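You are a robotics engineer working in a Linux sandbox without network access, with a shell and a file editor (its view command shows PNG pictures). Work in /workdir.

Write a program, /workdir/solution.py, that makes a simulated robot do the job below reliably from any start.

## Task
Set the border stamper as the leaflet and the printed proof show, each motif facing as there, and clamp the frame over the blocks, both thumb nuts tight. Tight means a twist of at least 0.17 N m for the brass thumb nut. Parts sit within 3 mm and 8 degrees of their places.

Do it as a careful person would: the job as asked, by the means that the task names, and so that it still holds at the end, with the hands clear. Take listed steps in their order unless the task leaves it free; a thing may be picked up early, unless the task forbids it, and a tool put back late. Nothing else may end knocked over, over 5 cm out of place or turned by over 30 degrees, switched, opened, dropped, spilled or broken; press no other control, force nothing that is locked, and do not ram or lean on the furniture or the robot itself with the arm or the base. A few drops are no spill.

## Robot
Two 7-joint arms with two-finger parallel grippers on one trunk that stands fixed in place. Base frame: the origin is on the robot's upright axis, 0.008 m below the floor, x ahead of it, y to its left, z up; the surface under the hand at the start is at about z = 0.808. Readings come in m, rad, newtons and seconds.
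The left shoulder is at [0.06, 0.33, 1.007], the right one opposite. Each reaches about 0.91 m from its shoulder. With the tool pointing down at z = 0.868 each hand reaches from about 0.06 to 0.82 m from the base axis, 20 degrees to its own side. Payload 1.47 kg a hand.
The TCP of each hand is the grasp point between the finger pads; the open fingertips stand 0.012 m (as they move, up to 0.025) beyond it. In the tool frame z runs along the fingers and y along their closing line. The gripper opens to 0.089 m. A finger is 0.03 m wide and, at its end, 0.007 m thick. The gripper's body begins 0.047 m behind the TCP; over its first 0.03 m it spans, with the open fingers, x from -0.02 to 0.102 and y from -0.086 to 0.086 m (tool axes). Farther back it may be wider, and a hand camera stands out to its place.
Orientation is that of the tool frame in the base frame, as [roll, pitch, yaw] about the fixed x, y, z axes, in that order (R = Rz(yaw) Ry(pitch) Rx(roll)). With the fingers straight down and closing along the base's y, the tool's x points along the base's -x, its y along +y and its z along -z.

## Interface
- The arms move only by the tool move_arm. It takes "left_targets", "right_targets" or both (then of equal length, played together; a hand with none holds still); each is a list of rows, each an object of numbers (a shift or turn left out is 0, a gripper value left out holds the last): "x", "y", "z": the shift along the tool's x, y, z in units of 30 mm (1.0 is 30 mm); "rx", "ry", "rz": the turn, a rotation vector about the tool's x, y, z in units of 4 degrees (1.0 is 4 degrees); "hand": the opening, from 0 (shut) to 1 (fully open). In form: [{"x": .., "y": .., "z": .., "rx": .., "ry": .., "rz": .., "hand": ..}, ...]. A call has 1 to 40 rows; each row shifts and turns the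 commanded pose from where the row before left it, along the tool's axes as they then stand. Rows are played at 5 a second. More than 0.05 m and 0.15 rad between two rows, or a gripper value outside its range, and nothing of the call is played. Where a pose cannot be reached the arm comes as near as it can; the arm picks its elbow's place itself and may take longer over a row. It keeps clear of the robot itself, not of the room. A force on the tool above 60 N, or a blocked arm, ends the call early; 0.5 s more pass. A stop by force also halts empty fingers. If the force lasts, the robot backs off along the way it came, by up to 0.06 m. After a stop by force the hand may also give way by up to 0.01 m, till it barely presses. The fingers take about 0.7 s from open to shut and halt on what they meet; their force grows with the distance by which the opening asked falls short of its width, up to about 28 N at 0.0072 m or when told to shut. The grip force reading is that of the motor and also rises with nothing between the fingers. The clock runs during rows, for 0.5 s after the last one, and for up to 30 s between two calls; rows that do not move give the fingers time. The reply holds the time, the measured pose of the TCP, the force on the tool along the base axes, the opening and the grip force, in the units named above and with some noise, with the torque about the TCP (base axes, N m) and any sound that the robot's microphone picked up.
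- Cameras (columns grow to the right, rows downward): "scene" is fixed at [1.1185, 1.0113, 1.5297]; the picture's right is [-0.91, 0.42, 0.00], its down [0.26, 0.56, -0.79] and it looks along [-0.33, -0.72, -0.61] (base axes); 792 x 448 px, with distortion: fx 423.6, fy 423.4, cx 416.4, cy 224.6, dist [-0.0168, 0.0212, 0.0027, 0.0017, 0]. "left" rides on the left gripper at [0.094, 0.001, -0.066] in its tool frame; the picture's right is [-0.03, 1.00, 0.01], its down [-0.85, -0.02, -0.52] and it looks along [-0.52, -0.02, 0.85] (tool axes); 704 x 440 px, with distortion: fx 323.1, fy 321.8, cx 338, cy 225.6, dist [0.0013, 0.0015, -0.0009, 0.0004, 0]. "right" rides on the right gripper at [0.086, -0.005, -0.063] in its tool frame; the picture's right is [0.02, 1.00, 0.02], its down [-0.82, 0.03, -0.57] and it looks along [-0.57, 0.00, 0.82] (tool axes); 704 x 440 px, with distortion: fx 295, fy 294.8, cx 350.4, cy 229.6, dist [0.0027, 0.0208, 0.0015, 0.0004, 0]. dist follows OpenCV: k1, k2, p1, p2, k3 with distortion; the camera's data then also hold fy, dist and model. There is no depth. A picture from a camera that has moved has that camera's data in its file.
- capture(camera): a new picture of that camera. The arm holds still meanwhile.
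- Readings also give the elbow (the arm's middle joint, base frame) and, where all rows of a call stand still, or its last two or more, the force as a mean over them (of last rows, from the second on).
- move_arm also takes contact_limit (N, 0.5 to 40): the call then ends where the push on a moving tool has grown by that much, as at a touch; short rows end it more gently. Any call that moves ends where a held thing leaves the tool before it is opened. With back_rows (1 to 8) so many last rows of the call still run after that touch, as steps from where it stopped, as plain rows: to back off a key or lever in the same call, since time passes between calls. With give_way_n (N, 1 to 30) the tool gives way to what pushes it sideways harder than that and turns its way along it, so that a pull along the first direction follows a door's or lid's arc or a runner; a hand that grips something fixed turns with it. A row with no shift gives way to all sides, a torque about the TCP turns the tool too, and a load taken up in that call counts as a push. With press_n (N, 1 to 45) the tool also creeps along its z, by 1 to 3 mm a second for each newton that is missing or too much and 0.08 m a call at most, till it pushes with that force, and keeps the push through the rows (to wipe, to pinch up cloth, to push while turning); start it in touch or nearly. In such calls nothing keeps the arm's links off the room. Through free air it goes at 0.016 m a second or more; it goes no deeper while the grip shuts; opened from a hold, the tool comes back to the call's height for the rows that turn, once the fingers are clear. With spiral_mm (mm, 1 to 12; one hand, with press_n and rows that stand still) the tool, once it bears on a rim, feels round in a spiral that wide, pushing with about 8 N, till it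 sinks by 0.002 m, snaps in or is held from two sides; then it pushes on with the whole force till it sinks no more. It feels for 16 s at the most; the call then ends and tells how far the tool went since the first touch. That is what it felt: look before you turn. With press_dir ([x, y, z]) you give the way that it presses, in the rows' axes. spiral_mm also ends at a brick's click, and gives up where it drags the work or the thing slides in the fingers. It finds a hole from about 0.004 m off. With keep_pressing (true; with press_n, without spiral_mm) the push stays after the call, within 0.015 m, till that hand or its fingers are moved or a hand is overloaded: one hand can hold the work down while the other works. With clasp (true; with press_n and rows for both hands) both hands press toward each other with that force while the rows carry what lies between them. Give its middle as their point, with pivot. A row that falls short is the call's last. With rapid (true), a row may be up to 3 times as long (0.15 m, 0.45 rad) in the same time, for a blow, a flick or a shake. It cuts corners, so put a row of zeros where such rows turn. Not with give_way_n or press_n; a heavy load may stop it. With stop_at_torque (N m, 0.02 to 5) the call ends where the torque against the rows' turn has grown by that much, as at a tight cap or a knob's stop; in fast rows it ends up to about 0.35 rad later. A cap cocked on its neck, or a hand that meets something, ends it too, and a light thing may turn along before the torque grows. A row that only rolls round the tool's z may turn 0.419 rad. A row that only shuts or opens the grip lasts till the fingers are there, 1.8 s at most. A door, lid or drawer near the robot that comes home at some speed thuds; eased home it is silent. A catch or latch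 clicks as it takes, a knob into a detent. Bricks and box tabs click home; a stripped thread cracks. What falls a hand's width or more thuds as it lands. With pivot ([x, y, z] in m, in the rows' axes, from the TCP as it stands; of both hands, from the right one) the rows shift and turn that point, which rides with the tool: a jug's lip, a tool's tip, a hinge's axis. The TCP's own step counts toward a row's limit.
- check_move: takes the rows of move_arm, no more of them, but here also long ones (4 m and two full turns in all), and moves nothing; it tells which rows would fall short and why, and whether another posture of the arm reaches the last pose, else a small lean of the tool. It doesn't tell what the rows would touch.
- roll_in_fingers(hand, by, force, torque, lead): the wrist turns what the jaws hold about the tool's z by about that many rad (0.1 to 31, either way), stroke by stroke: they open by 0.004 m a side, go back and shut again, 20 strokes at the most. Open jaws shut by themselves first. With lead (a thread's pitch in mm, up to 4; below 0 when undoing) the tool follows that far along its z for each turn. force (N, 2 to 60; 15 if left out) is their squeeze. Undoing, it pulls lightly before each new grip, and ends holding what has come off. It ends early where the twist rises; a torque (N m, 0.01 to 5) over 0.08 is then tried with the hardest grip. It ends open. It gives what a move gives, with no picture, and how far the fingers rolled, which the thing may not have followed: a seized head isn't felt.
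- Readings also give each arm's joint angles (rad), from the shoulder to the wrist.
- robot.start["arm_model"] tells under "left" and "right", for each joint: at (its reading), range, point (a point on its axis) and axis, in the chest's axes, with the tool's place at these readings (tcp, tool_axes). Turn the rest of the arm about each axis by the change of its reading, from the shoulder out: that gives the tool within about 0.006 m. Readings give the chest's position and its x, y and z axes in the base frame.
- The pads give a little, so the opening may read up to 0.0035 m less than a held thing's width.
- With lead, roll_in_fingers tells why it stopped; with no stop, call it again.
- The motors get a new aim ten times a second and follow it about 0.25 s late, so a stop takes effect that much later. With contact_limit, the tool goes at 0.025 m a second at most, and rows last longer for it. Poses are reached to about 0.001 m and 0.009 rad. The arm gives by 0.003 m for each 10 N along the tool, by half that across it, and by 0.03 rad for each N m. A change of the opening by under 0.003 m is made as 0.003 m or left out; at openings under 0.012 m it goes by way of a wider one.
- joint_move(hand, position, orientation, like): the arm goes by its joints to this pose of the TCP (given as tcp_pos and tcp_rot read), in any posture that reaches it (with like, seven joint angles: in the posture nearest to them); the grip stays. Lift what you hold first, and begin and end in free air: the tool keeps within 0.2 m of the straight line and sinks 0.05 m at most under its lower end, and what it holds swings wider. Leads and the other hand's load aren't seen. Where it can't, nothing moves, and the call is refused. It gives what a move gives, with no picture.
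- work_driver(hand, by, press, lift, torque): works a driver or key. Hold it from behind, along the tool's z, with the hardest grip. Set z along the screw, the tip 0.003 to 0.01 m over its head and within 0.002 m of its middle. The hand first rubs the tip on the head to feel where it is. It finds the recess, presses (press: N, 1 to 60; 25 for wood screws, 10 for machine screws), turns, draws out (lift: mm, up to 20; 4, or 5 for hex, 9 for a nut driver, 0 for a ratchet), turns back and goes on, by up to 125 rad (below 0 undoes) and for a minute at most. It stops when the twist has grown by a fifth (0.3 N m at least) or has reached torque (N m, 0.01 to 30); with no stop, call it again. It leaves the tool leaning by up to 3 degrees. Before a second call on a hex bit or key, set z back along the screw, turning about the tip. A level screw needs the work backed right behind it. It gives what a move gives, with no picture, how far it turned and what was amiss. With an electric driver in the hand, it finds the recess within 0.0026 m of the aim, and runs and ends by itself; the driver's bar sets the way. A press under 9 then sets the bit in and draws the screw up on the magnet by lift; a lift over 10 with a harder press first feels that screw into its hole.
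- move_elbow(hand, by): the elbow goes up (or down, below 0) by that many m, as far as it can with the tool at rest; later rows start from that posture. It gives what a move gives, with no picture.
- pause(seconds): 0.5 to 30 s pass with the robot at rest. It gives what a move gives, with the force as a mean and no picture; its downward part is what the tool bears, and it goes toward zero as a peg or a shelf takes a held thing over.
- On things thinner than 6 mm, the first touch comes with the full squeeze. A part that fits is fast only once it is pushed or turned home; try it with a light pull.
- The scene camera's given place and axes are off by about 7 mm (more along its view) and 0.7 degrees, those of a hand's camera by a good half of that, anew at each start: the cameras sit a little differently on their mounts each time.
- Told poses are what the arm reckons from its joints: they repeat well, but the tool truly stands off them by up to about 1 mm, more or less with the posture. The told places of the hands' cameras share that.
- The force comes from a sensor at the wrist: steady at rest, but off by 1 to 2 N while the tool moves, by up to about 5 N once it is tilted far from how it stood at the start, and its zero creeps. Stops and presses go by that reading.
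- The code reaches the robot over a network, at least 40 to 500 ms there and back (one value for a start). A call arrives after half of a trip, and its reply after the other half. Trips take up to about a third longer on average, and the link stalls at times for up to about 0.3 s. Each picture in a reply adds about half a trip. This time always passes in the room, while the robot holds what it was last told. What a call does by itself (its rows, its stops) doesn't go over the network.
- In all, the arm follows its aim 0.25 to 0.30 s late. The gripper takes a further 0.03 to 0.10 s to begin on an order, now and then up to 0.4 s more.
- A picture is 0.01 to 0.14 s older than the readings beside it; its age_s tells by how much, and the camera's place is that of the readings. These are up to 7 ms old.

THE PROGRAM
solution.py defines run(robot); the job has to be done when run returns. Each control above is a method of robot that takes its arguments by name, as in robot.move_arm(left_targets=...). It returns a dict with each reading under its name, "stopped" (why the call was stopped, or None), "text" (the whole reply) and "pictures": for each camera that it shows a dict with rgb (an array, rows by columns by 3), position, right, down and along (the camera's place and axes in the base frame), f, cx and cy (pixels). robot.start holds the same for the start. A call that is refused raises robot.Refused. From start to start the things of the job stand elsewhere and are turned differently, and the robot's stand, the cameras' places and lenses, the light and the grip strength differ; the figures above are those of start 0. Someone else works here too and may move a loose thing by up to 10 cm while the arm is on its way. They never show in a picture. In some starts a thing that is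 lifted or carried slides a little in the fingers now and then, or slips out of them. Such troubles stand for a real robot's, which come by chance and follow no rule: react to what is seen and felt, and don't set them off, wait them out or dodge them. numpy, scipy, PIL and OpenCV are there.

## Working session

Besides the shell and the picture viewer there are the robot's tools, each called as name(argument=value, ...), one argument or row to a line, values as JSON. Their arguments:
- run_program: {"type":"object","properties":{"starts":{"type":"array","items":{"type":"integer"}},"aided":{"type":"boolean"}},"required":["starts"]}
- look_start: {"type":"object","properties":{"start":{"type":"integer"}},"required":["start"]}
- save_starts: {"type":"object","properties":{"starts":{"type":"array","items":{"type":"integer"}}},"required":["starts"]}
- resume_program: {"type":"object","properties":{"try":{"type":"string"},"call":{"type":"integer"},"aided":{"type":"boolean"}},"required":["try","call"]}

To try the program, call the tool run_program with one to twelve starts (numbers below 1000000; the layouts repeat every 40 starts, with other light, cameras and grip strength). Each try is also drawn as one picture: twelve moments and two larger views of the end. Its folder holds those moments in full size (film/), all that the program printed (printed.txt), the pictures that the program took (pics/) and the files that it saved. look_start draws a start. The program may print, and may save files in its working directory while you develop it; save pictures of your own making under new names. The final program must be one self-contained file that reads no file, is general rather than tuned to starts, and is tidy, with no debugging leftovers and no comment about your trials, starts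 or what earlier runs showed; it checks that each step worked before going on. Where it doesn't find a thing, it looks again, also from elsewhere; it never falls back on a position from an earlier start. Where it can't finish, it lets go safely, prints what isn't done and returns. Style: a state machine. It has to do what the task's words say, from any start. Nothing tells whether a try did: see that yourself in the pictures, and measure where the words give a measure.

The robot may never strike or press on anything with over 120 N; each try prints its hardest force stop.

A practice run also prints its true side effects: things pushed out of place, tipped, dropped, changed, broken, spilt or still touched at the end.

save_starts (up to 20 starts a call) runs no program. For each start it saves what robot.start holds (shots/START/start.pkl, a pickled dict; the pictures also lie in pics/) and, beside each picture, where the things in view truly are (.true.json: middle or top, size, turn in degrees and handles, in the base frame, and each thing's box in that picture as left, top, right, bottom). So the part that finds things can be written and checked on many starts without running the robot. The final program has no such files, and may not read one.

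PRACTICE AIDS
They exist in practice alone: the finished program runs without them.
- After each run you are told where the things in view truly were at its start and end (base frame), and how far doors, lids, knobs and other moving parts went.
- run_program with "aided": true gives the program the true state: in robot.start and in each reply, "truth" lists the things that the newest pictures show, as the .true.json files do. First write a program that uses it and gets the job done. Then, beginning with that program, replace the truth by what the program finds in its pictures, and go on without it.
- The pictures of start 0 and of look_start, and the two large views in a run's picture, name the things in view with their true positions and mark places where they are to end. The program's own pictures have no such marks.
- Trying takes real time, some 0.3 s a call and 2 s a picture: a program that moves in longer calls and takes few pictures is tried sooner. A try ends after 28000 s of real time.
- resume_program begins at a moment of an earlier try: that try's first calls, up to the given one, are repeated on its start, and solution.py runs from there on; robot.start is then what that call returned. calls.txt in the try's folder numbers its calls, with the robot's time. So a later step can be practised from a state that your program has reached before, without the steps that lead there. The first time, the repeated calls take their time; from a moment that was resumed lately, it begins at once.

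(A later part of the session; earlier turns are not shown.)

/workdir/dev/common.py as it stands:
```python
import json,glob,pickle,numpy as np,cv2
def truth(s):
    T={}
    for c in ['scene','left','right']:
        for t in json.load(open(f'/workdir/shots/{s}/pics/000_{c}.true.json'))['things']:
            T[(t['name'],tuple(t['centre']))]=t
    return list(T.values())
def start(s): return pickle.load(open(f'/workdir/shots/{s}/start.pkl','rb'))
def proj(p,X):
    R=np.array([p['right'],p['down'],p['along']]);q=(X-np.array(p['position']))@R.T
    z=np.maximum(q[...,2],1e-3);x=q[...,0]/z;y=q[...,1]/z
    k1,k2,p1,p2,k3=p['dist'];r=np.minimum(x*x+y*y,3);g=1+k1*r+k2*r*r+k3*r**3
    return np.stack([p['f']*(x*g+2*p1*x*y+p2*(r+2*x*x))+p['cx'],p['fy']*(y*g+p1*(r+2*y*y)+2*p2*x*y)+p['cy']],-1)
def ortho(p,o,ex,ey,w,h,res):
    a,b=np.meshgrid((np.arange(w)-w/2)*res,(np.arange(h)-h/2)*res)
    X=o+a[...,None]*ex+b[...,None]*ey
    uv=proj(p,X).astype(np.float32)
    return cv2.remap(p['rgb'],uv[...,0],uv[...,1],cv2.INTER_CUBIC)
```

```bash
cd /workdir && cat src/50_hand.py src/60_bench.py src/70_plan.py
```

```text
# ---------------------------------------------------------------- the arms

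OPEN = 0.089
FINGER_WIDTH = 0.031


def fingertip(opening):
    """How far the fingertips stand beyond the TCP; they ride on swinging links."""
    return np.sqrt(0.055 ** 2 - (opening / 2 - 0.0089) ** 2) - 0.0297


def finger_boxes(opening):
    """Tips, shanks and links of both fingers, in the tool's axes."""
    tip = fingertip(opening)
    return [Box.slab(FINGER_WIDTH, outer - inner, tip - back, tip - front,
                     y=side * (opening + inner + outer) / 2)
            for side in (1, -1)
            for inner, outer, front, back in ((0, 0.007, 0, 0.015), (0, 0.014, 0.015, 0.037),
                                              (0, 0.024, 0.037, 0.05), (0, 0.045, 0.05, 0.08))]


def hand_boxes(opening):
    """Fingers, body, camera and wrist."""
    return finger_boxes(opening) + [Box.slab(0.05, 0.1 + 0.8 * opening, -0.08, -0.047),
                                    Box.slab(0.11, 0.1, -0.11, -0.047, x=0.055), Box.slab(0.1, 0.1, -0.3, -0.077)]


def finger_shape(opening):
    """The edges of the fingers that stand against the background in the hand's camera."""
    shape, tip = Shape(1 * MM), fingertip(opening) * Z
    for side, path in itertools.product((1, -1), ([(-14, 0, -20), (-14, 0, -5)], [(-10, 0, -1.9), (10, 0, -1.9)],
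                                                  [(15, 2.2, -2), (15, 6.8, -2)], [(15, 7.1, -3), (15, 7.1, -15)])):
        shape.line((np.array(path) * MM + opening / 2 * Y) * (1, side, 1) + tip)
    return shape


def tool_pose(position, heading, lean=0.0):
    """The tool pointing down, its camera side towards heading, its fingers leaning out that way."""
    return flat_pose(position, heading) @ turn(X * np.pi) @ turn(Y * lean)


class Arm:
    """Tells the posture in which an arm, with its elbow up, holds the tool at a pose."""

    def __init__(self, model, chest):
        points, axes = np.array(model["point"]), np.array(model["axis"])
        tool_z = unit(np.array(model["tcp"]) - points[6])
        hand = np.array(model["tcp"]) - points[5]
        self.shoulder = points[1] + chest
        self.upper = np.linalg.norm(points[3] - points[1])
        self.fore = np.linalg.norm(points[5] - points[3])
        self.hand_length = hand @ tool_z
        self.hand_offset = np.linalg.norm(np.cross(hand, tool_z))
        self.upper_kink = np.arccos(abs(unit(points[3] - points[1]) @ axes[2]))
        self.fore_kink = np.arccos(abs(unit(points[5] - points[3]) @ axes[4]))
        self.sense = np.sign(axes[6] @ tool_z)

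    def posture(self, poses):
        """Joint angles, and the distance from shoulder to wrist."""
        tool_x, tool_z = poses[..., :3, 0], poses[..., :3, 2]
        flange = place_of(poses) - self.hand_length * tool_z - self.shoulder
        forearm = unit(flange * (1, 1, 0))
        for _ in range(8):
            outward = unit(forearm - dot(forearm, tool_z)[..., None] * tool_z)
            wrist = flange - self.hand_offset * outward
            span = np.linalg.norm(wrist, axis=-1)
            rise = np.arcsin(wrist[..., 2] / span)
            drop = rise - self._corner(self.fore, span, self.upper) - self.fore_kink
            ahead = unit(wrist * (1, 1, 0))
            forearm = ahead * np.cos(drop)[..., None] + Z * np.sin(drop)[..., None]
        lift = rise + self._corner(self.upper, span, self.fore) + self.upper_kink
        side = np.cross(Z, ahead)
        joints = np.stack([
            self.sense * np.arctan2(ahead[..., 1], ahead[..., 0]),
            np.pi / 2 - lift,
            np.zeros_like(lift),
            lift - drop,
            self.sense * np.arctan2(dot(tool_z, side), dot(tool_z, np.cross(side, forearm))),
            np.arccos(np.clip(dot(forearm, tool_z), -1, 1)),
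            self.sense * np.arctan2(dot(np.cross(outward, tool_x), tool_z), dot(outward, tool_x))], -1)
        return joints, span

    @staticmethod
    def _corner(a, b, opposite):
        return np.arccos(np.clip((a * a + b * b - opposite * opposite) / (2 * a * b), -1, 1))

    def ease(self, poses):
        """1 for a pose well within reach, falling through 0 at the limits."""
        joints, span = self.posture(poses)
        margins = [(self.upper + self.fore - 0.009 - span) / 0.04, (span - 0.17) / 0.05,
                   (joints[..., 5] - 0.3) / 0.3, (1.7 - abs(joints[..., 4])) / 0.5,
                   (2.75 - abs(joints[..., 6])) / 0.7]
        return np.minimum(np.min(margins, axis=0), 1)


def camera_pose(picture):
    axes = np.array([picture[axis] for axis in ("right", "down", "along")]).T
    return shift(*picture["position"]) @ turn(Rotation.from_matrix(axes).as_rotvec())


class Hand:
    """Moves one hand and keeps its latest readings; load is what it holds, posed in the tool's axes."""

    def __init__(self, robot, name):
        self.robot, self.name, self.reading = robot, name, robot.start
        self.arm = Arm(robot.start["arm_model"][name], np.array(robot.start["chest position"]))
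        self.side = np.sign(self.arm.shoulder[1])
        self.rest = tool_pose((0.25, self.side * 0.52, 1.17), self.side * 0.8)
        self.finger_pictures = [robot.start["pictures"][name]]
        self.told_mount = self.mount = inv(self.pose) @ camera_pose(self.finger_pictures[0])
        self.load = None

    def read(self, key):
        return np.array(self.reading[f"{self.name}_{key}"])

    @property
    def pose(self):
        return shift(*self.read("tcp_pos")) @ turn(Rotation.from_euler("xyz", self.read("tcp_rot")).as_rotvec())

    @property
    def opening(self):
        return float(self.read("grip_width"))

    def call(self, control, **arguments):
        self.reading = getattr(self.robot, control)(**arguments)
        return self.reading["stopped"]

    def rows(self, rows, **options):
        return self.call("move_arm", **{f"{self.name}_targets": rows}, **options)

    def follow(self, poses, opening=None, **options):
        """Runs through closely spaced poses; gives the reason if it was stopped."""
        rows = []
        for before, after in zip([self.pose] + poses, poses):
            step = inv(before) @ after
            values = np.r_[place_of(step) / 0.03, turn_of(step) / (4 * DEG)]
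            rows.append(dict(zip(("x", "y", "z", "rx", "ry", "rz"), map(float, values))))
        if opening is not None:
            rows[0]["hand"] = float(min(opening / OPEN, 1))
        for first in range(0, len(rows), 40):
            stopped = self.rows(rows[first:first + 40], **options)
            if stopped:
                return stopped
        return None

    def way(self, start, goal, pace=0.04, roll=None):
        """Poses from start to goal, turning the way round that the wrist's range allows."""
        lean = swing(start[:3, 2], goal[:3, 2])
        twist = turn_of(inv(turn(lean) @ start) @ goal)[2]
        rolls = self.arm.posture(np.array([start, goal]))[0][:, 6]
        wanted = self.arm.sense * (rolls[1] - (rolls[0] if roll is None else roll))
        twist = wanted + wrap(twist - wanted)
        travel = place_of(goal) - place_of(start)
        count = int(np.ceil(max(np.linalg.norm(travel) / pace, np.hypot(np.linalg.norm(lean), twist) / 0.14, 1)))
        rotation = shift(*-place_of(start)) @ start
        return [shift(*place_of(start) + s * travel) @ turn(s * lean) @ rotation @ turn(s * twist * Z)
                for s in np.arange(1, count + 1) / count]

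    def move(self, *goals, pace=0.04, opening=None, **options):
        """Goes through free air by straight legs."""
        poses = self.way(self.pose, goals[0], pace, self.read("joint angles")[6])
        for start, goal in zip(goals, goals[1:]):
            poses += self.way(start, goal, pace)
        stopped = self.follow(poses, opening, **options)
        distance, angle = gap(self.pose, goals[-1])
        if stopped or distance > 0.012 or angle > 0.08:
            raise Setback(f"the {self.name} hand did not arrive: {stopped or 'out of reach'}")

    def settle(self, goal, within=0.4 * MM):
        """Corrects what is left of a move's error."""
        for _ in range(4):
            distance, angle = gap(self.pose, goal)
            if np.linalg.norm((place_of(self.pose) - place_of(goal))[:2]) < within and distance < 2 * MM and angle < 0.012:
                return
            self.move(goal, pace=0.01)

    def feel(self, goal, force=3.0, pace=0.002):
        """Goes slowly towards a goal; tells whether it touched something on the way."""
        return bool(self.follow(self.way(self.pose, goal, pace), contact_limit=force))

    def grip(self, opening):
        self.rows([{"hand": float(min(opening / OPEN, 1))}])

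    def boxes(self, opening=None):
        """Hand and load, in the tool's axes."""
        return hand_boxes(max(self.opening, opening or 0)) + (self.load.boxes if self.load else [])

    def look(self):
        self.call("pause", seconds=0.5)
        picture = self.robot.capture(camera=self.name)["pictures"][self.name]
        if self.opening > OPEN - 0.6 * MM and len(self.finger_pictures) < 4:
            self._calibrate(picture)
        return View(picture, self.pose @ self.mount, placed(finger_boxes(self.opening), self.pose))

    def _calibrate(self, picture):
        """Finds how the camera truly sits, by the open fingers in the mean of several pictures."""
        self.finger_pictures.append(picture)
        mean = dict(picture, rgb=np.mean([other["rgb"] for other in self.finger_pictures], 0))
        views, fingers = [View(mean, self.told_mount)], finger_shape(self.opening)
        rough = search(fingers, np.eye(4), views, leeway(5, 5), sigmas=(6, 4, 3, 2, 1.4, 1, 0, 0))
        self.mount = inv(refine(fingers, rough, views, leeway(3, 3, 0.25, 0.25))) @ self.told_mount


# ---------------------------------------------------------------- what is known of the table

class Bench:
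    """Where the things are.

    home is the pose in which the bed was found: its x runs from the leaflet towards the blocks,
    its y towards the back of the table, and its origin lies on the table top.
    """
    TABLE = Box.slab(3, 3, -0.5, 0)
    KEPT_CLEAR = [Box.slab(0.5, 1, 0, 0.28, x=-0.445),         # the leaflet's side
                  Box.slab(2, 0.5, 0, 0.21, y=0.42),           # the back, with iron and sprayer
                  Box.slab(0.7, 0.4, 0, 0.02, x=-0.15, y=0.28)]  # the ironing pad
    LOW_CLUTTER = Box.slab(2, 0.5, 0, 0.047, y=0.27)

    def __init__(self, bed):
        self.bed, self.home = bed, levelled(bed.pose)
        self.frame = self.proof = self.board = self.cup = None
        self.loose = []
        self.mounted = {}

    def at(self, x, y, z=0.0):
        return self.home @ shift(x, y, z)

    @property
    def boards(self):
        return [board for board in (self.proof, self.board) if board]

    def level(self, points):
        """The height of the table or board under the points."""
        on_board = np.any([board.distance(points, 2) < 0 for board in self.boards], 0)
        return self.home[2, 3] + BOARD_TOP * on_board

    def stamper_boxes(self):
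        """The bed with all that is mounted on it, in the bed's axes."""
        return SHAPES["bed"].boxes + [box for thing in self.mounted.values() for box in thing.boxes]

    def on_bed(self, key):
        return Thing(self.mounted[key].kind, self.bed.pose @ self.mounted[key].pose)

    def fixtures(self):
        """Boxes of all that is not to be touched, the table itself aside."""
        boxes = placed(self.KEPT_CLEAR, self.home) + self.boards
        if self.proof:
            boxes += [Box.slab(10 * MM, 48 * MM, 0, REST_TOP, x, 25 * MM).at(self.proof.pose) for x in (-88 * MM, 88 * MM)]
        if self.cup is not None:
            boxes += [Box.slab(0.084, 0.036, 0, CUP_TOP).at(flat_pose(self.cup, k * np.pi / 4)) for k in range(4)]
        return boxes

    def lying_boxes(self, without=None):
        return [box for thing in self.loose + [self.frame] if thing and thing is not without for box in thing.boxes]

    def obstacles(self, without=None):
        stamper = [] if without is self.bed else placed(self.stamper_boxes(), self.bed.pose)
        return [self.TABLE.at(self.home)] + self.fixtures() + stamper + self.lying_boxes(without)

    def hiders(self, near, without=None):
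        """Boxes that may hide something within a hand's width of a point."""
        boxes = placed(self.stamper_boxes(), self.bed.pose) + self.lying_boxes(without)
        return [box for box in boxes if 2 * MM < box.distance(near) < 0.1]

    def free_spots(self, part, shunned=()):
        """A few spots, well apart, where the part can stand with room for the fingers; each with its cost."""
        spots = apply(self.home, raised(grid(np.arange(-0.1, 0.55, 0.006), np.arange(-0.22, 0.03, 0.006)), 0))
        front = max(apply(inv(self.home), self.board.corners())[:, 1].min(), -0.2)
        edges = np.array([board.distance(spots, 2) for board in self.boards])
        flat = ((edges < -22 * MM) | (edges > 30 * MM)).all(0)
        flat &= (edges < 0).any(0) | (apply(inv(self.home), spots)[:, 1] > front + 0.01) & (apply(inv(self.home), spots)[:, 1] < 0)
        others = [box for box in self.obstacles(part)[1:] if not any(box is board for board in self.boards)]
        room = np.min([box.distance(spots, 2) for box in others + list(shunned)], 0)
        costs = (45 * MM - room).clip(0, None) / 0.02 + np.linalg.norm(spots - part.middle, axis=1)
        costs += 2 * np.linalg.norm(spots[:, :2] - BETWEEN_HANDS, axis=1)
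        chosen = []
        for index in np.argsort(costs):
            if flat[index] and room[index] > 25 * MM and all(np.linalg.norm(spots[index] - spots[k]) > 0.05 for k in chosen):
                chosen.append(index)
        return [(np.r_[spots[index, :2], self.level(spots[index])], costs[index]) for index in chosen[:7]]


# ---------------------------------------------------------------- planning

BETWEEN_HANDS = (0.45, 0.0)
SPARE = 12 * MM
HOVER = 55 * MM
HEEL, HAUL_PITCH = -170 * MM, 10 * DEG
UNDERSIDE = np.array([(x, 0, 2 * MM * (abs(x) < -HEEL - MM)) for x in np.linspace(HEEL, -HEEL, 86)])


@dataclass(eq=False)
class Grasp:
    """The tool's pose in the axes of the thing that it grips."""
    pose: np.ndarray
    width: float
    cost: float
    mounts: bool


def grasp(width, lowest, heading, lean, along=0.0, cost=0.0, mounts=False, axes=np.eye(4)):
    """A grasp with the lowest corner of the fingers at that height; mounts tells if the thing can be mounted so."""
    height = lowest + 9 * MM * np.cos(lean) + 15 * MM * abs(np.sin(lean))
    pose = axes @ tool_pose((along, 0, height), heading, lean) @ shift(z=9 * MM - fingertip(width))
    return Grasp(pose, width, cost + 0.3 * abs(lean), mounts)


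@functools.cache
def grasps_of(kind):
    if kind == "bed":
        return [grasp(BED_WIDTH, 3 * MM, heading, lean, STUDS[1])
                for heading, lean in grid((0, 180), (-10, 0, 10, 20, 30, 40)) * DEG]
    if kind == "frame":
        return [grasp(FRAME_WIDTH, lowest * MM, heading * DEG, lean * DEG, along * MM, abs(along) / 80 + lowest / 50, lowest > 0)
                for lowest, heading, lean, along in grid((1.5, -3), (0, 180), (0, 12, 24, 36, 48), np.arange(-90, 91, 15))]
    ways = grid(np.arange(0, 360, 30 if kind == "nut" else 90), np.arange(-90, 91, 15)) * DEG
    over = shift(z=NUT_TOP if kind == "nut" else 8 * MM) @ turn(X * np.pi)
    if kind == "nut":
        return ([grasp(NUT, 8 * MM, *way, mounts=True) for way in ways if not way[1]]
                + [grasp(NUT, 3 * MM, *way, axes=axes) for way in ways for axes in (np.eye(4), over)])
    return ([grasp(BODY, FLANGE_TOP + 3.5 * MM, *way, mounts=abs(way[1]) < 50 * DEG) for way in ways]
            + [grasp(FLANGE, -2 * MM, *way, axes=over) for way in ways])


def awkwardness(hand, tools):
    """The cost of tool poses and of the poses above them; infinite where they are not to be had."""
    tilt, slope = np.arccos(np.clip(-tools[..., 2, 2], -1, 1)), np.arcsin(np.clip(abs(tools[..., 2, 1]), 0, 1))
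    costs, sound = np.full(tilt.shape, np.inf), (tilt < 56 * DEG) & (slope < 25 * DEG) & (tools[..., 2, 0] > -0.5)
    ease = np.minimum(hand.arm.ease(tools[sound]), hand.arm.ease(lifted(tools[sound], HOVER)))
    costs[sound] = np.where(ease > 0, (tilt + 3 * slope)[sound] + 0.6 * (1 - ease) ** 2, np.inf)
    return costs


@dataclass
class Transfer:
    """A way to carry a thing to a pose; final unless that is only a stop on the way to a goal."""
    hand: Hand
    grasp: Grasp
    pose: np.ndarray
    final: bool


class Planner:
    """Chooses hands, grasps and places."""

    def __init__(self, bench, hands):
        self.bench, self.hands = bench, hands

    def rests(self, thing, shunned=(), tilts=(0, 25)):
        """Poses in which a loose thing can be put down, each with its cost; from a slight tilt it falls upright."""
        if thing.kind == "frame":
            return [(self.bench.proof.pose @ flat_pose((x, 25 * MM, REST_TOP), yaw), abs(x) * 5)
                    for x, yaw in grid((0, 15 * MM, 30 * MM), (0, np.pi))]
        shape, rests = SHAPES[thing.kind], []
        spots = self.bench.free_spots(thing, shunned)
        for tilt, yaw, side in grid(tilts, np.arange(0, 360, 30), np.arange(0, 360, 90)) * DEG:
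            if tilt or not side:
                pose = turn(Z * yaw) @ turn(Y * tilt) @ turn(Z * side) @ shift(*-shape.middle)
                pose = lifted(pose, -apply(pose, shape.points)[:, 2].min())
                rests += [(flat_pose(spot, yaw_of(self.bench.home)) @ pose, cost + 2 * min(tilt, 0.6)) for spot, cost in spots]
        return rests

    def transfer(self, thing, goals, active, mounting=False, shunned=()):
        """The best way to take a thing to one of the goals, or else to a place from which there is one."""
        grasps = grasps_of(thing.kind)
        grips = np.array([one.pose for one in grasps])
        obstacles = self.bench.obstacles(thing)

        def cramp(pose, index):
            room = clearance(placed(hand_boxes(grasps[index].width + SPARE), pose @ grips[index]), obstacles)
            return np.inf if room < 0 else max(0.0, 1 - room / (4 * MM))

        def costs_at(places):
            poses, costs = map(np.array, zip(*places))
            return np.array([awkwardness(hand, poses[:, None] @ grips) + costs[:, None] for hand in self.hands])

        def cheapest(places, costs, final):
            least, choice = np.inf, None
            for hand, place, index in zip(*np.unravel_index(np.argsort(costs, None)[:400], costs.shape)):
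                if costs[hand, place, index] >= least:
                    break
                cost = costs[hand, place, index] + cramp(places[place][0], index)
                if cost < least:
                    least, choice = cost, Transfer(self.hands[hand], grasps[index], places[place][0], final)
            return choice

        if not goals:
            return None
        picking = costs_at([(thing.pose, 0)]) + np.array([0.5 * (hand is not active) for hand in self.hands])[:, None, None]
        for index in np.flatnonzero(np.isfinite(picking).any((0, 1))):
            picking[..., index] += cramp(thing.pose, index) + grasps[index].cost
        putting = costs_at(goals) + [0 if one.mounts or not mounting else np.inf for one in grasps]
        direct = cheapest(goals, picking + putting, True)
        stops = [] if direct else self.rests(thing, shunned, (0,) if mounting else (90 if thing.kind == "nut" else 100,))
        if not stops:
            return direct
        onward = putting.min(1)
        for hand, index in np.argwhere(np.isfinite(onward)):
            onward[hand, index] += cramp(goals[putting[hand, :, index].argmin()][0], index) + grasps[index].cost
        stopping = costs_at(stops)
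        return cheapest(stops, picking + stopping + (stopping + onward[:, None]).min((0, 2))[:, None], False)

    def raised_bed(self, pose, pitch):
        """The bed with its near end raised, resting on whatever lies under it."""
        pose = levelled(pose) @ shift(HEEL) @ turn(-Y * pitch) @ shift(-HEEL)
        underside = apply(pose, UNDERSIDE)
        return lifted(pose, (self.bench.level(underside) - underside[:, 2]).max())

    def haul(self, start, goal):
        """Poses of the bed as it is raised at its near end, swung about its heel, slid, swung again and lowered."""
        heels = [apply(pose, HEEL * X) for pose in (start, goal)]
        run = (heels[1] - heels[0]) * np.sign((heels[1] - heels[0]) @ start[:3, 0])
        course = np.arctan2(run[1], run[0]) if np.linalg.norm(run) > 0.03 else yaw_of(start)
        stages = np.array([(*heels[end][:2], wrap(yaw - course), pitch) for end, yaw, pitch in (
            (0, yaw_of(start), 0), (0, yaw_of(start), HAUL_PITCH), (0, course, HAUL_PITCH),
            (1, course, HAUL_PITCH), (1, yaw_of(goal), HAUL_PITCH), (1, yaw_of(goal), 0))])
        steps = [stages[:1]] + [np.linspace(a, b, int(np.linalg.norm((b - a) * (1, 1, 0.4, 0.5)) / 0.008) + 2)[1:]
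                                for a, b in zip(stages, stages[1:])]
        return np.array([self.raised_bed(flat_pose((x, y, 0), course + yaw) @ shift(-HEEL), pitch)
                         for x, y, yaw, pitch in np.concatenate(steps)])

    def hauler(self, poses):
        """The hand and grasp that can take the bed through the poses with nothing fixed in the way."""
        fixtures = self.bench.fixtures() + (self.bench.frame.boxes if self.bench.frame else [])
        beside = [box for box in fixtures if box is not self.bench.board]
        least = min(clearance(placed(SHAPES["bed"].boxes, pose), beside) for pose in poses[[0, -1]])
        if least < 0 or any(clearance(placed(SHAPES["bed"].boxes, pose), beside) < min(8 * MM, 0.6 * least) for pose in poses[::4]):
            return None
        options = [(awkwardness(hand, poses[::3] @ one.pose).max() + one.cost, hand, one)
                   for hand in self.hands for one in grasps_of("bed")]
        for cost, hand, one in sorted(options, key=lambda option: option[0]):
            boxes = placed(hand_boxes(one.width + SPARE), one.pose)
            if np.isfinite(cost) and all(clearance(placed(boxes, pose), beside) > 3 * MM for pose in [*poses[::8], poses[-1]]):
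                return hand, one
        return None

    def lane(self, poses):
        """Boxes round all that the bed and the fingers sweep."""
        swept = [Box.slab(BED_LENGTH + 0.02, BED_WIDTH + 0.03, -6 * MM, 0.1), Box.slab(0.08, 0.11, -6 * MM, 0.1, STUDS[1])]
        return [box.at(pose) for pose in [*poses[::3], poses[-1]] for box in swept]

    def work_place(self):
        """A pose for the bed, across the block board, where it lies firm and the hands reach all of it."""
        bench, options = self.bench, []
        half = bench.board.high
        for x, y, yaw in grid((-0.03, -0.015, 0), np.arange(-0.06, 0.08, 0.01), np.arange(-30, 10, 2) * DEG):
            pose = bench.board.pose @ flat_pose((x, y, 0), yaw)
            firm = half[1] - abs(y - x * np.tan(yaw)) - half[0] * abs(np.tan(yaw))
            studs = np.array([tool_pose(apply(pose, (stud, 0, 0.07)), 0) for stud in STUDS])
            ease = np.max([hand.arm.ease(studs) for hand in self.hands], 0).min()
            from_cup = np.inf if bench.cup is None else np.linalg.norm((place_of(studs[1]) - bench.cup)[:2])
            if firm > 10 * MM and ease > 0.1 and from_cup > 0.11:
                strip = Box.slab(BED_LENGTH + 0.06, BED_WIDTH + 0.07, 0, 0.1).at(pose)
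                crowd = sum(strip.distance(part.middle, 2) < 0 for part in bench.loose)
                options.append((0.3 * crowd - ease - min(firm, 30 * MM) / 0.02 - 10 * x, pose))
        for _, pose in sorted(options, key=lambda option: option[0]):
            if abs(apply(inv(bench.home) @ pose, HEEL * X)[1]) < 0.06 and self.hauler(self.haul(bench.bed.pose, pose)):
                return pose
        return None
```

```bash
cd /workdir && cat dev/lib.py dev/both.sh dev/t_plan.py dev/t_parts.py dev/exp2.py
```

```text
import glob,pickle,time,sys,json
from common import truth,start
for _f in sorted(glob.glob('/workdir/src/*.py')): exec(compile(open(_f).read(),_f,'exec'))
np.set_printoptions(precision=4,suppress=True,linewidth=170)
def told(p):
    C=shift(*p['position']);C[:3,:3]=Rotation.from_matrix(np.array([p['right'],p['down'],p['along']]).T).as_matrix();return C
KIND={'green leaf block':'leaf','blue flower block':'flower','yellow diamond block':'diamond','red heart block':'heart','brass thumb nut':'nut','stamper bed':'bed','clamp frame':'frame','proof board':'proof','block board':'board'}
def tpose(t): return flat_pose(np.array(t['centre'])-Z*t['size'][2]/2,t['yaw']*DEG)
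def draw(view,items,centre=None,half=(40,40),k=5,hiders=()):
    c=np.rint(view.project(centre)).astype(int) if centre is not None else np.array([352,220])
    o=c-half
    M=np.array([[k,0,-o[0]*k],[0,k,-o[1]*k]],float)
    im=cv2.warpAffine((255*view.image**.7).astype(np.uint8),M,(int(2*half[0]*k),int(2*half[1]*k)),flags=cv2.INTER_CUBIC)[...,::-1].copy()
    for sh,pose in items:
        px,n,seen=view.edges(sh,pose);seen&=view.shows(apply(pose,sh.points),hiders)
        for p in px[seen]: cv2.circle(im,tuple(np.rint((p-o)*k*4).astype(int)),4 if k>1.5 else 2,(255,0,255),-1,cv2.LINE_AA,2)
    return im
def sheet(ims,cols,name='/workdir/view/a.png'):
    h=max(i.shape[0] for i in ims);w=max(i.shape[1] for i in ims)
    ims=[np.pad(i,((0,h-i.shape[0]),(0,w-i.shape[1]),(0,0))) for i in ims]
    while len(ims)%cols: ims.append(ims[0]*0)
    cv2.imwrite(name,np.vstack([np.hstack(ims[i:i+cols]) for i in range(0,len(ims),cols)]))
def show(P): return f"({P[0,3]*1e3:.1f} {P[1,3]*1e3:.1f} {P[2,3]*1e3:.1f} yaw {yaw_of(P)/DEG:.1f} tilt {tilt_of(P)/DEG:.1f})"
def tool(st,h): return shift(*st[h+'_tcp_pos'])@turn(Rotation.from_euler('xyz',st[h+'_tcp_rot']).as_rotvec())
def calib(st,h,pics=()):
    p=dict(st['pictures'][h]);M=inv(tool(st,h))@told(p);p['rgb']=np.mean([p['rgb']]+[q['rgb'] for q in pics],0)
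    v=[View(p,M)];sh=finger_shape(st[h+'_grip_width'])
    q=refine(sh,search(sh,np.eye(4),v,leeway(4,4),sigmas=(6,4,3,2,1.4,1,0,0)),v,leeway(3,3,.25,.25))
    return inv(M)@inv(q)@M,score(sh,q,v),v[0],sh,q
SETS=sorted(glob.glob('/workdir/runs/01[12]_start*/data.pkl'),key=lambda f:int(f.split('start')[1].split('/')[0]))
def load(f):
    st,D=pickle.load(open(f,'rb'))
    T=list({(t['name'],tuple(t['centre'])):t for d in D for t in d[5] if t['name'] in KIND}.values())
    E={h:calib(st,h,[d[2] for d in D if d[1]==h])[0] for h in ('left','right')}
    V={}
    for d in D: V.setdefault((d[0],d[1][0]),[]).append(View(d[2],told(d[2])@E[d[1]],[b.at(d[3]) for b in finger_boxes(d[4])]))
    for t in T: t['kind']=KIND[t['name']]
    return int(f.split('start')[1].split('/')[0]),V,T,{t['kind']:tpose(t) for t in T}
class Fake:
    def __init__(s,st): s.start=st
def bench_of(T):
    K={KIND[t['name']]:t for t in T if t['name'] in KIND}
    b=Bench(Thing('bed',tpose(K['bed'])))
    b.frame=Thing('frame',tpose(K['frame']));b.board=Box.slab(*K['board']['size'][:2],0,BOARD_TOP).at(at_height(tpose(K['board']),b.home[2,3]))
    b.proof=Box.slab(.35,.105,0,BOARD_TOP).at(at_height(tpose(K['proof']),b.home[2,3]) if 'proof' in K else b.at(.01,-.11)@turn(Z*.08))
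    b.loose=[Thing(KIND[t['name']],tpose(t)) for t in T if KIND.get(t['name']) in list(MOTIFS)+['nut']]
    for t in T:
        if t['name']=='filling cup': b.cup=np.array(t['centre'])-Z*.0475
    return b
export OMP_NUM_THREADS=1 OPENBLAS_NUM_THREADS=1; timeout 560 python $1 0 > o0 2>&1 & timeout 560 python $1 1 > o1 2>&1; wait; cat o0 o1
from lib import *
for s in range(int(sys.argv[1]),28,2):
    T=truth(s)
    try: b=bench_of(T)
    except KeyError as e: print(s,'no',e);continue
    r=Fake(start(s));H=[Hand(r,'left'),Hand(r,'right')];pl=Planner(b,H);t0=time.time()
    d=lambda t:t and f"{t.hand.name[0]} x{t.grasp.pose[0,3]*1e3:.0f} l{180-tilt_of(t.grasp.pose)/DEG:.0f} {'F' if t.final else 'via'}"
    t=pl.transfer(b.frame,pl.rests(b.frame),H[0]);o=d(t);b.frame.pose=pl.rests(b.frame)[0][0];t1=time.time()
    w=pl.work_place();t2=time.time()
    if w is None: print(s,o,'NO PLACE',t2-t1);continue
    P=pl.haul(b.bed.pose,w);h,g=pl.hauler(P);L=pl.lane(P)
    n=sum(clearance(p.boxes,L)<0 for p in b.loose);b.bed.pose=P[-1];b.loose=[]
    t=pl.transfer(b.frame,[(b.bed.pose@flat_pose((0,0,.016),y),0) for y in (0,np.pi)],H[0],True)
    print(s,'frame',o,'place',show(inv(b.home)@w),h.name,f'head {yaw_of(g.pose)/DEG:.0f} lean {180-tilt_of(g.pose)/DEG:.0f}','clear',n,'mount',d(t),f'{t1-t0:.1f} {t2-t1:.1f}s')
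from lib import *
ims=[]
for f in SETS[int(sys.argv[1])::2]:
    s,V,T,K=load(f);B=K['bed']
    for h in 'ab':
        vs=V['parts','r']+V['parts','l'] if h=='a' else V['parts','r'];t0=time.time()
        P=find_parts(vs,B@shift(.38,-.07),.5,.4);out=[];used=[]
        for t in T:
            if t['kind'] not in list(MOTIFS)+['nut']: continue
            c=np.array(t['centre']);cen=lambda p:apply(p.pose,Z*t['size'][2]/2);p=min(P,key=lambda p:np.linalg.norm(cen(p)-c));d=np.linalg.norm(cen(p)-c)
            sym={'leaf':360,'heart':360,'diamond':180,'flower':90,'nut':1}[t['kind']];dy=(yaw_of(p.pose)/DEG-t['yaw']+sym/2)%sym-sym/2
            n=sum(bool(v.shows(c)) for v in vs)
            if d>.015 and not views_of(c,vs): continue
            if d>.015: out.append(f"MISS {t['kind']} t{t['tilt']} n{n}");ims+=[draw(v,[],c,(28,28),3) for v in sorted(vs,key=lambda v:not v.shows(c))[:2]];continue
            used.append(p)
            if d>.005 or p.kind!=t['kind'] or abs(dy)>6 and t['tilt']<60 or abs(tilt_of(p.pose)/DEG-t['tilt'])>6:
                out.append(f"BAD {t['kind']}/{p.kind} {p.fit:.2f} d{d*1e3:.0f} y{dy:.0f} t{t['tilt']}/{tilt_of(p.pose)/DEG:.0f} n{n}");ims+=[draw(v,[(SHAPES[p.kind],p.pose)],c,(28,28),3) for v in sorted(vs,key=lambda v:not v.shows(c))[:2]]
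        ims+=[draw(v,[(SHAPES[p.kind],p.pose)],p.middle,(28,28),3) for p in P if p not in used and p.fit>.4 for v in sorted(vs,key=lambda v:not v.shows(p.middle))[:2]]
        print(s,h,len(vs),f'{time.time()-t0:.0f}s',np.sort([p.fit for p in used])[:3].round(2),'false',[f'{p.fit:.2f}/{p.odd:.3f}' for p in P if p not in used],'odd',min(p.odd for p in used).round(3),out,flush=True)
if ims: sheet(ims,8,f'/workdir/view/p{sys.argv[1]}.png')
import pickle
def run(robot):
    L=Hand(robot,'left');R=Hand(robot,'right')
    T=robot.start['truth']
    bed=[t for t in T if t['name']=='stamper bed'][0]
    z0=bed['foot_top_z'][0]
    B=flat_pose(bed['centre'][:2]+[z0],bed['yaw']*DEG)
    data=[]
    def cap(h,tag):
        r=robot.capture(camera=h.name);data.append((tag,h.name,r['pictures'][h.name],h.pose,h.opening,r['truth']))
    def mount(h):
        p=robot.start['pictures'][h.name];C=shift(*p['position']);C[:3,:3]=Rotation.from_matrix(np.array([p['right'],p['down'],p['along']]).T).as_matrix()
        return inv(h.pose)@C
    M={h:mount(h) for h in (L,R)}
    def look(h,tag,target,dist,heading,sx,sy):
        radial=np.arctan2(*(target-h.arm.shoulder)[1::-1])
        best=None
        for dh,a,b in grid([0,-.3,.3,-.6,.6],np.arange(-.8,.61,.1),np.arange(-.6,.61,.1)):
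            d=turn(Z*radial)[:3,:3]@unit(np.array([a,b,1]))
            C=turn(swing(Z,d))@turn(Z*(radial+heading+dh-np.pi/2))@turn(X*(np.pi-0.12))
            P=shift(*target+dist*d)@C@inv(M[h])
            c=abs(dh)*.5+np.hypot(a-sx,b-sy)
            if (best is None or c<best[0]) and h.arm.ease(P)>0.2 and P[2,3]>z0+0.1 and apply(inv(B),place_of(P))[0]>-0.07: best=c,P
        if best: h.move(best[1]);cap(h,tag)
    park=lambda h:h.move(at_height(h.pose,max(h.pose[2,3],1.0)) if h.arm.ease(at_height(h.pose,1.0))>0 else h.pose,tool_pose([0.25,h.side*0.52,1.17],h.side*0.8))
    L.move(tool_pose([0.4,0.35,1.18],np.pi),tool_pose([0.58,0.33,1.2],0,0.7));R.move(tool_pose([0.4,-0.3,1.18],np.pi),tool_pose([0.58,-0.2,1.2],0,0.7))
    cap(L,'high');cap(R,'high')
    park(R)
    for a in ((0.3,0,0,0),(0.28,-1.2,-0.4,-0.1),(0.27,0.9,0,-0.45)): look(L,'bed',apply(B,[-0.02,-0.07,0]),*a)
    c=apply(B,[0.38,-0.075,0])
    for a in ((0.3,1.4,0.2,0.35),(0.27,0.2,-0.45,0),(0.3,-1.4,0.2,-0.3)): look(L,'parts',c,*a)
    park(L)
    for a in ((0.3,1.4,0.2,0.35),(0.25,0.5,-0.5,0),(0.28,-0.3,0,0),(0.3,-1.4,0.2,-0.3)): look(R,'parts',c,*a)
    pickle.dump((robot.start,data),open('data.pkl','wb'))
    if abs(bed['centre'][0]-0.798)<1e-6:
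        g=shift(0.16,0,0.0285)@turn(Z*np.pi)@turn(X*np.pi)@turn(Y*0.5)
        print(R.arm.ease(B@g))
        R.move(shift(z=0.06)@B@g,opening=0.072);R.move(B@g,pace=0.01);R.grip(0)
        P=lambda s,a,y:B@shift(-0.16+s)@turn(Z*y)@turn(-Y*a)@shift(0.16)@g
        for q in ((0,0.02,0),(0,0.17,0),(0.06,0.17,-0.03),(0.06,0.17,-0.1),(0.06,0.17,0),(0,0.17,0),(0,0.0,0)):
            R.move(P(*q),pace=0.005);r=robot.capture(camera='right')
            print(q,R.read('contact_force'),R.read('wrist_torque'),R.opening,apply(P(*q)@inv(g),[0,0,0.0175]).round(4),[t for t in r['truth'] if t['name']=='stamper bed'])
        R.grip(0.072);R.move(shift(z=0.06)@B@g)
```

View /workdir/start0/pics/000_scene.png

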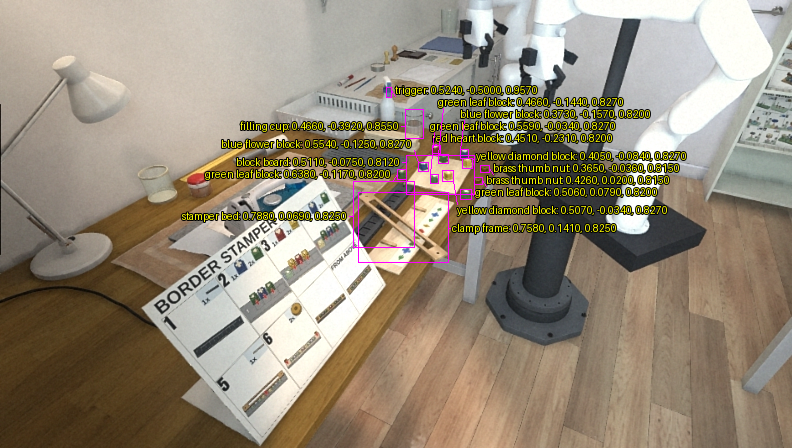

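```bash
cd /workdir && cat dev/common.py dev/map.py; ls runs; ls runs/012*; cd dev; python -c "
from common import *
import numpy as np
for s in range(28):
    T=truth(s);K={t['name']:t for t in T}
    b=K['stamper bed'];bb=K.get('block board')
    print(s,np.round(b['centre'],3),b['yaw'],'board',bb and (np.round(bb['centre'],3),bb['yaw'],bb['size']))
"
```

```text
import json,glob,pickle,numpy as np,cv2
def truth(s):
    T={}
    for c in ['scene','left','right']:
        for t in json.load(open(f'/workdir/shots/{s}/pics/000_{c}.true.json'))['things']:
            T[(t['name'],tuple(t['centre']))]=t
    return list(T.values())
def start(s): return pickle.load(open(f'/workdir/shots/{s}/start.pkl','rb'))
def proj(p,X):
    R=np.array([p['right'],p['down'],p['along']]);q=(X-np.array(p['position']))@R.T
    z=np.maximum(q[...,2],1e-3);x=q[...,0]/z;y=q[...,1]/z
    k1,k2,p1,p2,k3=p['dist'];r=np.minimum(x*x+y*y,3);g=1+k1*r+k2*r*r+k3*r**3
    return np.stack([p['f']*(x*g+2*p1*x*y+p2*(r+2*x*x))+p['cx'],p['fy']*(y*g+p1*(r+2*y*y)+2*p2*x*y)+p['cy']],-1)
def ortho(p,o,ex,ey,w,h,res):
    a,b=np.meshgrid((np.arange(w)-w/2)*res,(np.arange(h)-h/2)*res)
    X=o+a[...,None]*ex+b[...,None]*ey
    uv=proj(p,X).astype(np.float32)
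    return cv2.remap(p['rgb'],uv[...,0],uv[...,1],cv2.INTER_CUBIC)
from common import *
o=[]
for s in [0,3,7,10,13,15,19,24,27,20,22,26]:
    T=truth(s);st=start(s)
    bed=[t for t in T if t['name']=='stamper bed'][0]
    a=np.radians(bed['yaw']);u=np.array([np.cos(a),np.sin(a),0]);v=np.array([-u[1],u[0],0]);c=np.array(bed['centre']);c[2]=bed['foot_top_z'][0]+0.005
    O=c+0.2*u-0.04*v;res=0.0018
    im=ortho(st['pictures']['scene'],O,u,-v,620,380,res)[...,::-1].copy()
    for y,col in((.33,(0,255,0)),(-.33,(0,0,255))):
        d=np.array([.06,y,0])-O
        cv2.circle(im,(int(310+d@u/res),int(190-d@v/res)),int(.70/res),col,1)
    cv2.putText(im,str(s),(5,20),0,.7,(0,255,255),2);o.append(im)
cv2.imwrite('/workdir/view/a.png',np.vstack([np.hstack(o[i:i+3]) for i in range(0,12,3)]))
002_start1
004_start16
005_start25
006_start25
007_start25
008_start0
009_start25
010_start25
011_start0
011_start1
011_start7
012_start11
012_start12
012_start15
012_start2
012_start20
012_start24
012_start27
012_start5
012_start7
012_start8
runs/012_start11:
calls.txt
data.pkl
film
film.png
pics
printed.txt
solution.py

runs/012_start12:
calls.txt
data.pkl
film
film.png
pics
printed.txt
solution.py

runs/012_start15:
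calls.txt
data.pkl
film
film.png
pics
printed.txt
solution.py

runs/012_start2:
calls.txt
data.pkl
film
film.png
pics
printed.txt
solution.py

runs/012_start20:
calls.txt
data.pkl
film
film.png
pics
printed.txt
solution.py

runs/012_start24:
calls.txt
data.pkl
film
film.png
pics
printed.txt
solution.py

runs/012_start27:
calls.txt
data.pkl
film
film.png
pics
printed.txt
solution.py

runs/012_start5:
calls.txt
data.pkl
film
film.png
pics
printed.txt
solution.py

runs/012_start7:
calls.txt
data.pkl
film
film.png
pics
printed.txt
solution.py

runs/012_start8:
calls.txt
data.pkl
film
film.png
pics
printed.txt
solution.py
0 [0.788 0.069 0.825] -140.0 board (array([ 0.511, -0.075,  0.812]), -137.0, [0.211, 0.168, 0.008])
1 [0.746 0.228 0.811] -131.0 board (array([ 0.472, -0.007,  0.797]), -128.0, [0.242, 0.181, 0.007])
2 [0.715 0.251 0.812] -90.0 board (array([ 0.678, -0.082,  0.799]), -84.0, [0.219, 0.172, 0.008])
3 [0.786 0.034 0.813] -130.0 board (array([ 0.518, -0.173,  0.799]), -121.0, [0.236, 0.193, 0.008])
4 [0.414 0.577 0.814] -91.0 board None
5 [0.815 0.259 0.824] -136.0 board (array([0.56 , 0.06 , 0.811]), -128.0, [0.226, 0.171, 0.008])
6 [0.761 0.04  0.809] -137.0 board (array([ 0.479, -0.159,  0.796]), -124.0, [0.232, 0.173, 0.008])
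7 [0.798 0.126 0.82 ] -138.0 board (array([ 0.524, -0.062,  0.806]), -134.0, [0.233, 0.169, 0.008])
8 [0.576 0.229 0.811] -93.0 board (array([ 0.47 , -0.094,  0.797]), -92.0, [0.225, 0.166, 0.008])
9 [0.778 0.064 0.819] -140.0 board None
10 [0.811 0.102 0.81 ] -141.0 board (array([ 0.52 , -0.084,  0.797]), -137.0, [0.22, 0.177, 0.008])
11 [0.781 0.237 0.827] -131.0 board (array([0.514, 0.038, 0.814]), -129.0, [0.235, 0.188, 0.008])
12 [0.757 0.248 0.815] -130.0 board (array([0.506, 0.041, 0.802]), -132.0, [0.243, 0.175, 0.008])
13 [0.801 0.097 0.82 ] -131.0 board (array([ 0.515, -0.08 ,  0.807]), -131.0, [0.214, 0.187, 0.008])
14 [0.794 0.22  0.822] -125.0 board (array([0.522, 0.018, 0.809]), -130.0, [0.21, 0.175, 0.009])
15 [0.792 0.057 0.819] -134.0 board (array([ 0.478, -0.116,  0.805]), -138.0, [0.217, 0.191, 0.007])
16 [0.438 0.206 0.815] -90.0 board (array([ 0.373, -0.143,  0.802]), -88.0, [0.219, 0.175, 0.008])
17 [0.793 0.101 0.808] -140.0 board (array([ 0.481, -0.084,  0.795]), -138.0, [0.219, 0.18, 0.008])
18 [0.559 0.235 0.826] -94.0 board (array([ 0.46 , -0.082,  0.812]), -94.0, [0.213, 0.179, 0.008])
19 [0.601 0.244 0.813] -91.0 board (array([ 0.514, -0.096,  0.8  ]), -92.0, [0.208, 0.193, 0.008])
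20 [0.817 0.109 0.827] -133.0 board (array([ 0.543, -0.094,  0.813]), -133.0, [0.218, 0.191, 0.007])
21 [0.767 0.16  0.814] -134.0 board (array([ 0.483, -0.059,  0.801]), -132.0, [0.215, 0.173, 0.007])
22 [0.611 0.493 0.812] -100.0 board (array([0.506, 0.154, 0.799]), -97.0, [0.215, 0.182, 0.008])
23 [0.8   0.084 0.809] -131.0 board (array([ 0.539, -0.149,  0.796]), -134.0, [0.213, 0.188, 0.008])
24 [0.816 0.089 0.824] -135.0 board (array([ 0.504, -0.082,  0.81 ]), -141.0, [0.208, 0.19, 0.008])
25 [0.425 0.547 0.817] -88.0 board None
26 [ 0.752 -0.033  0.819] -139.0 board (array([ 0.454, -0.177,  0.805]), -139.0, [0.233, 0.185, 0.008])
27 [0.806 0.063 0.825] -139.0 board (array([ 0.487, -0.127,  0.812]), -131.0, [0.229, 0.19, 0.009])
```

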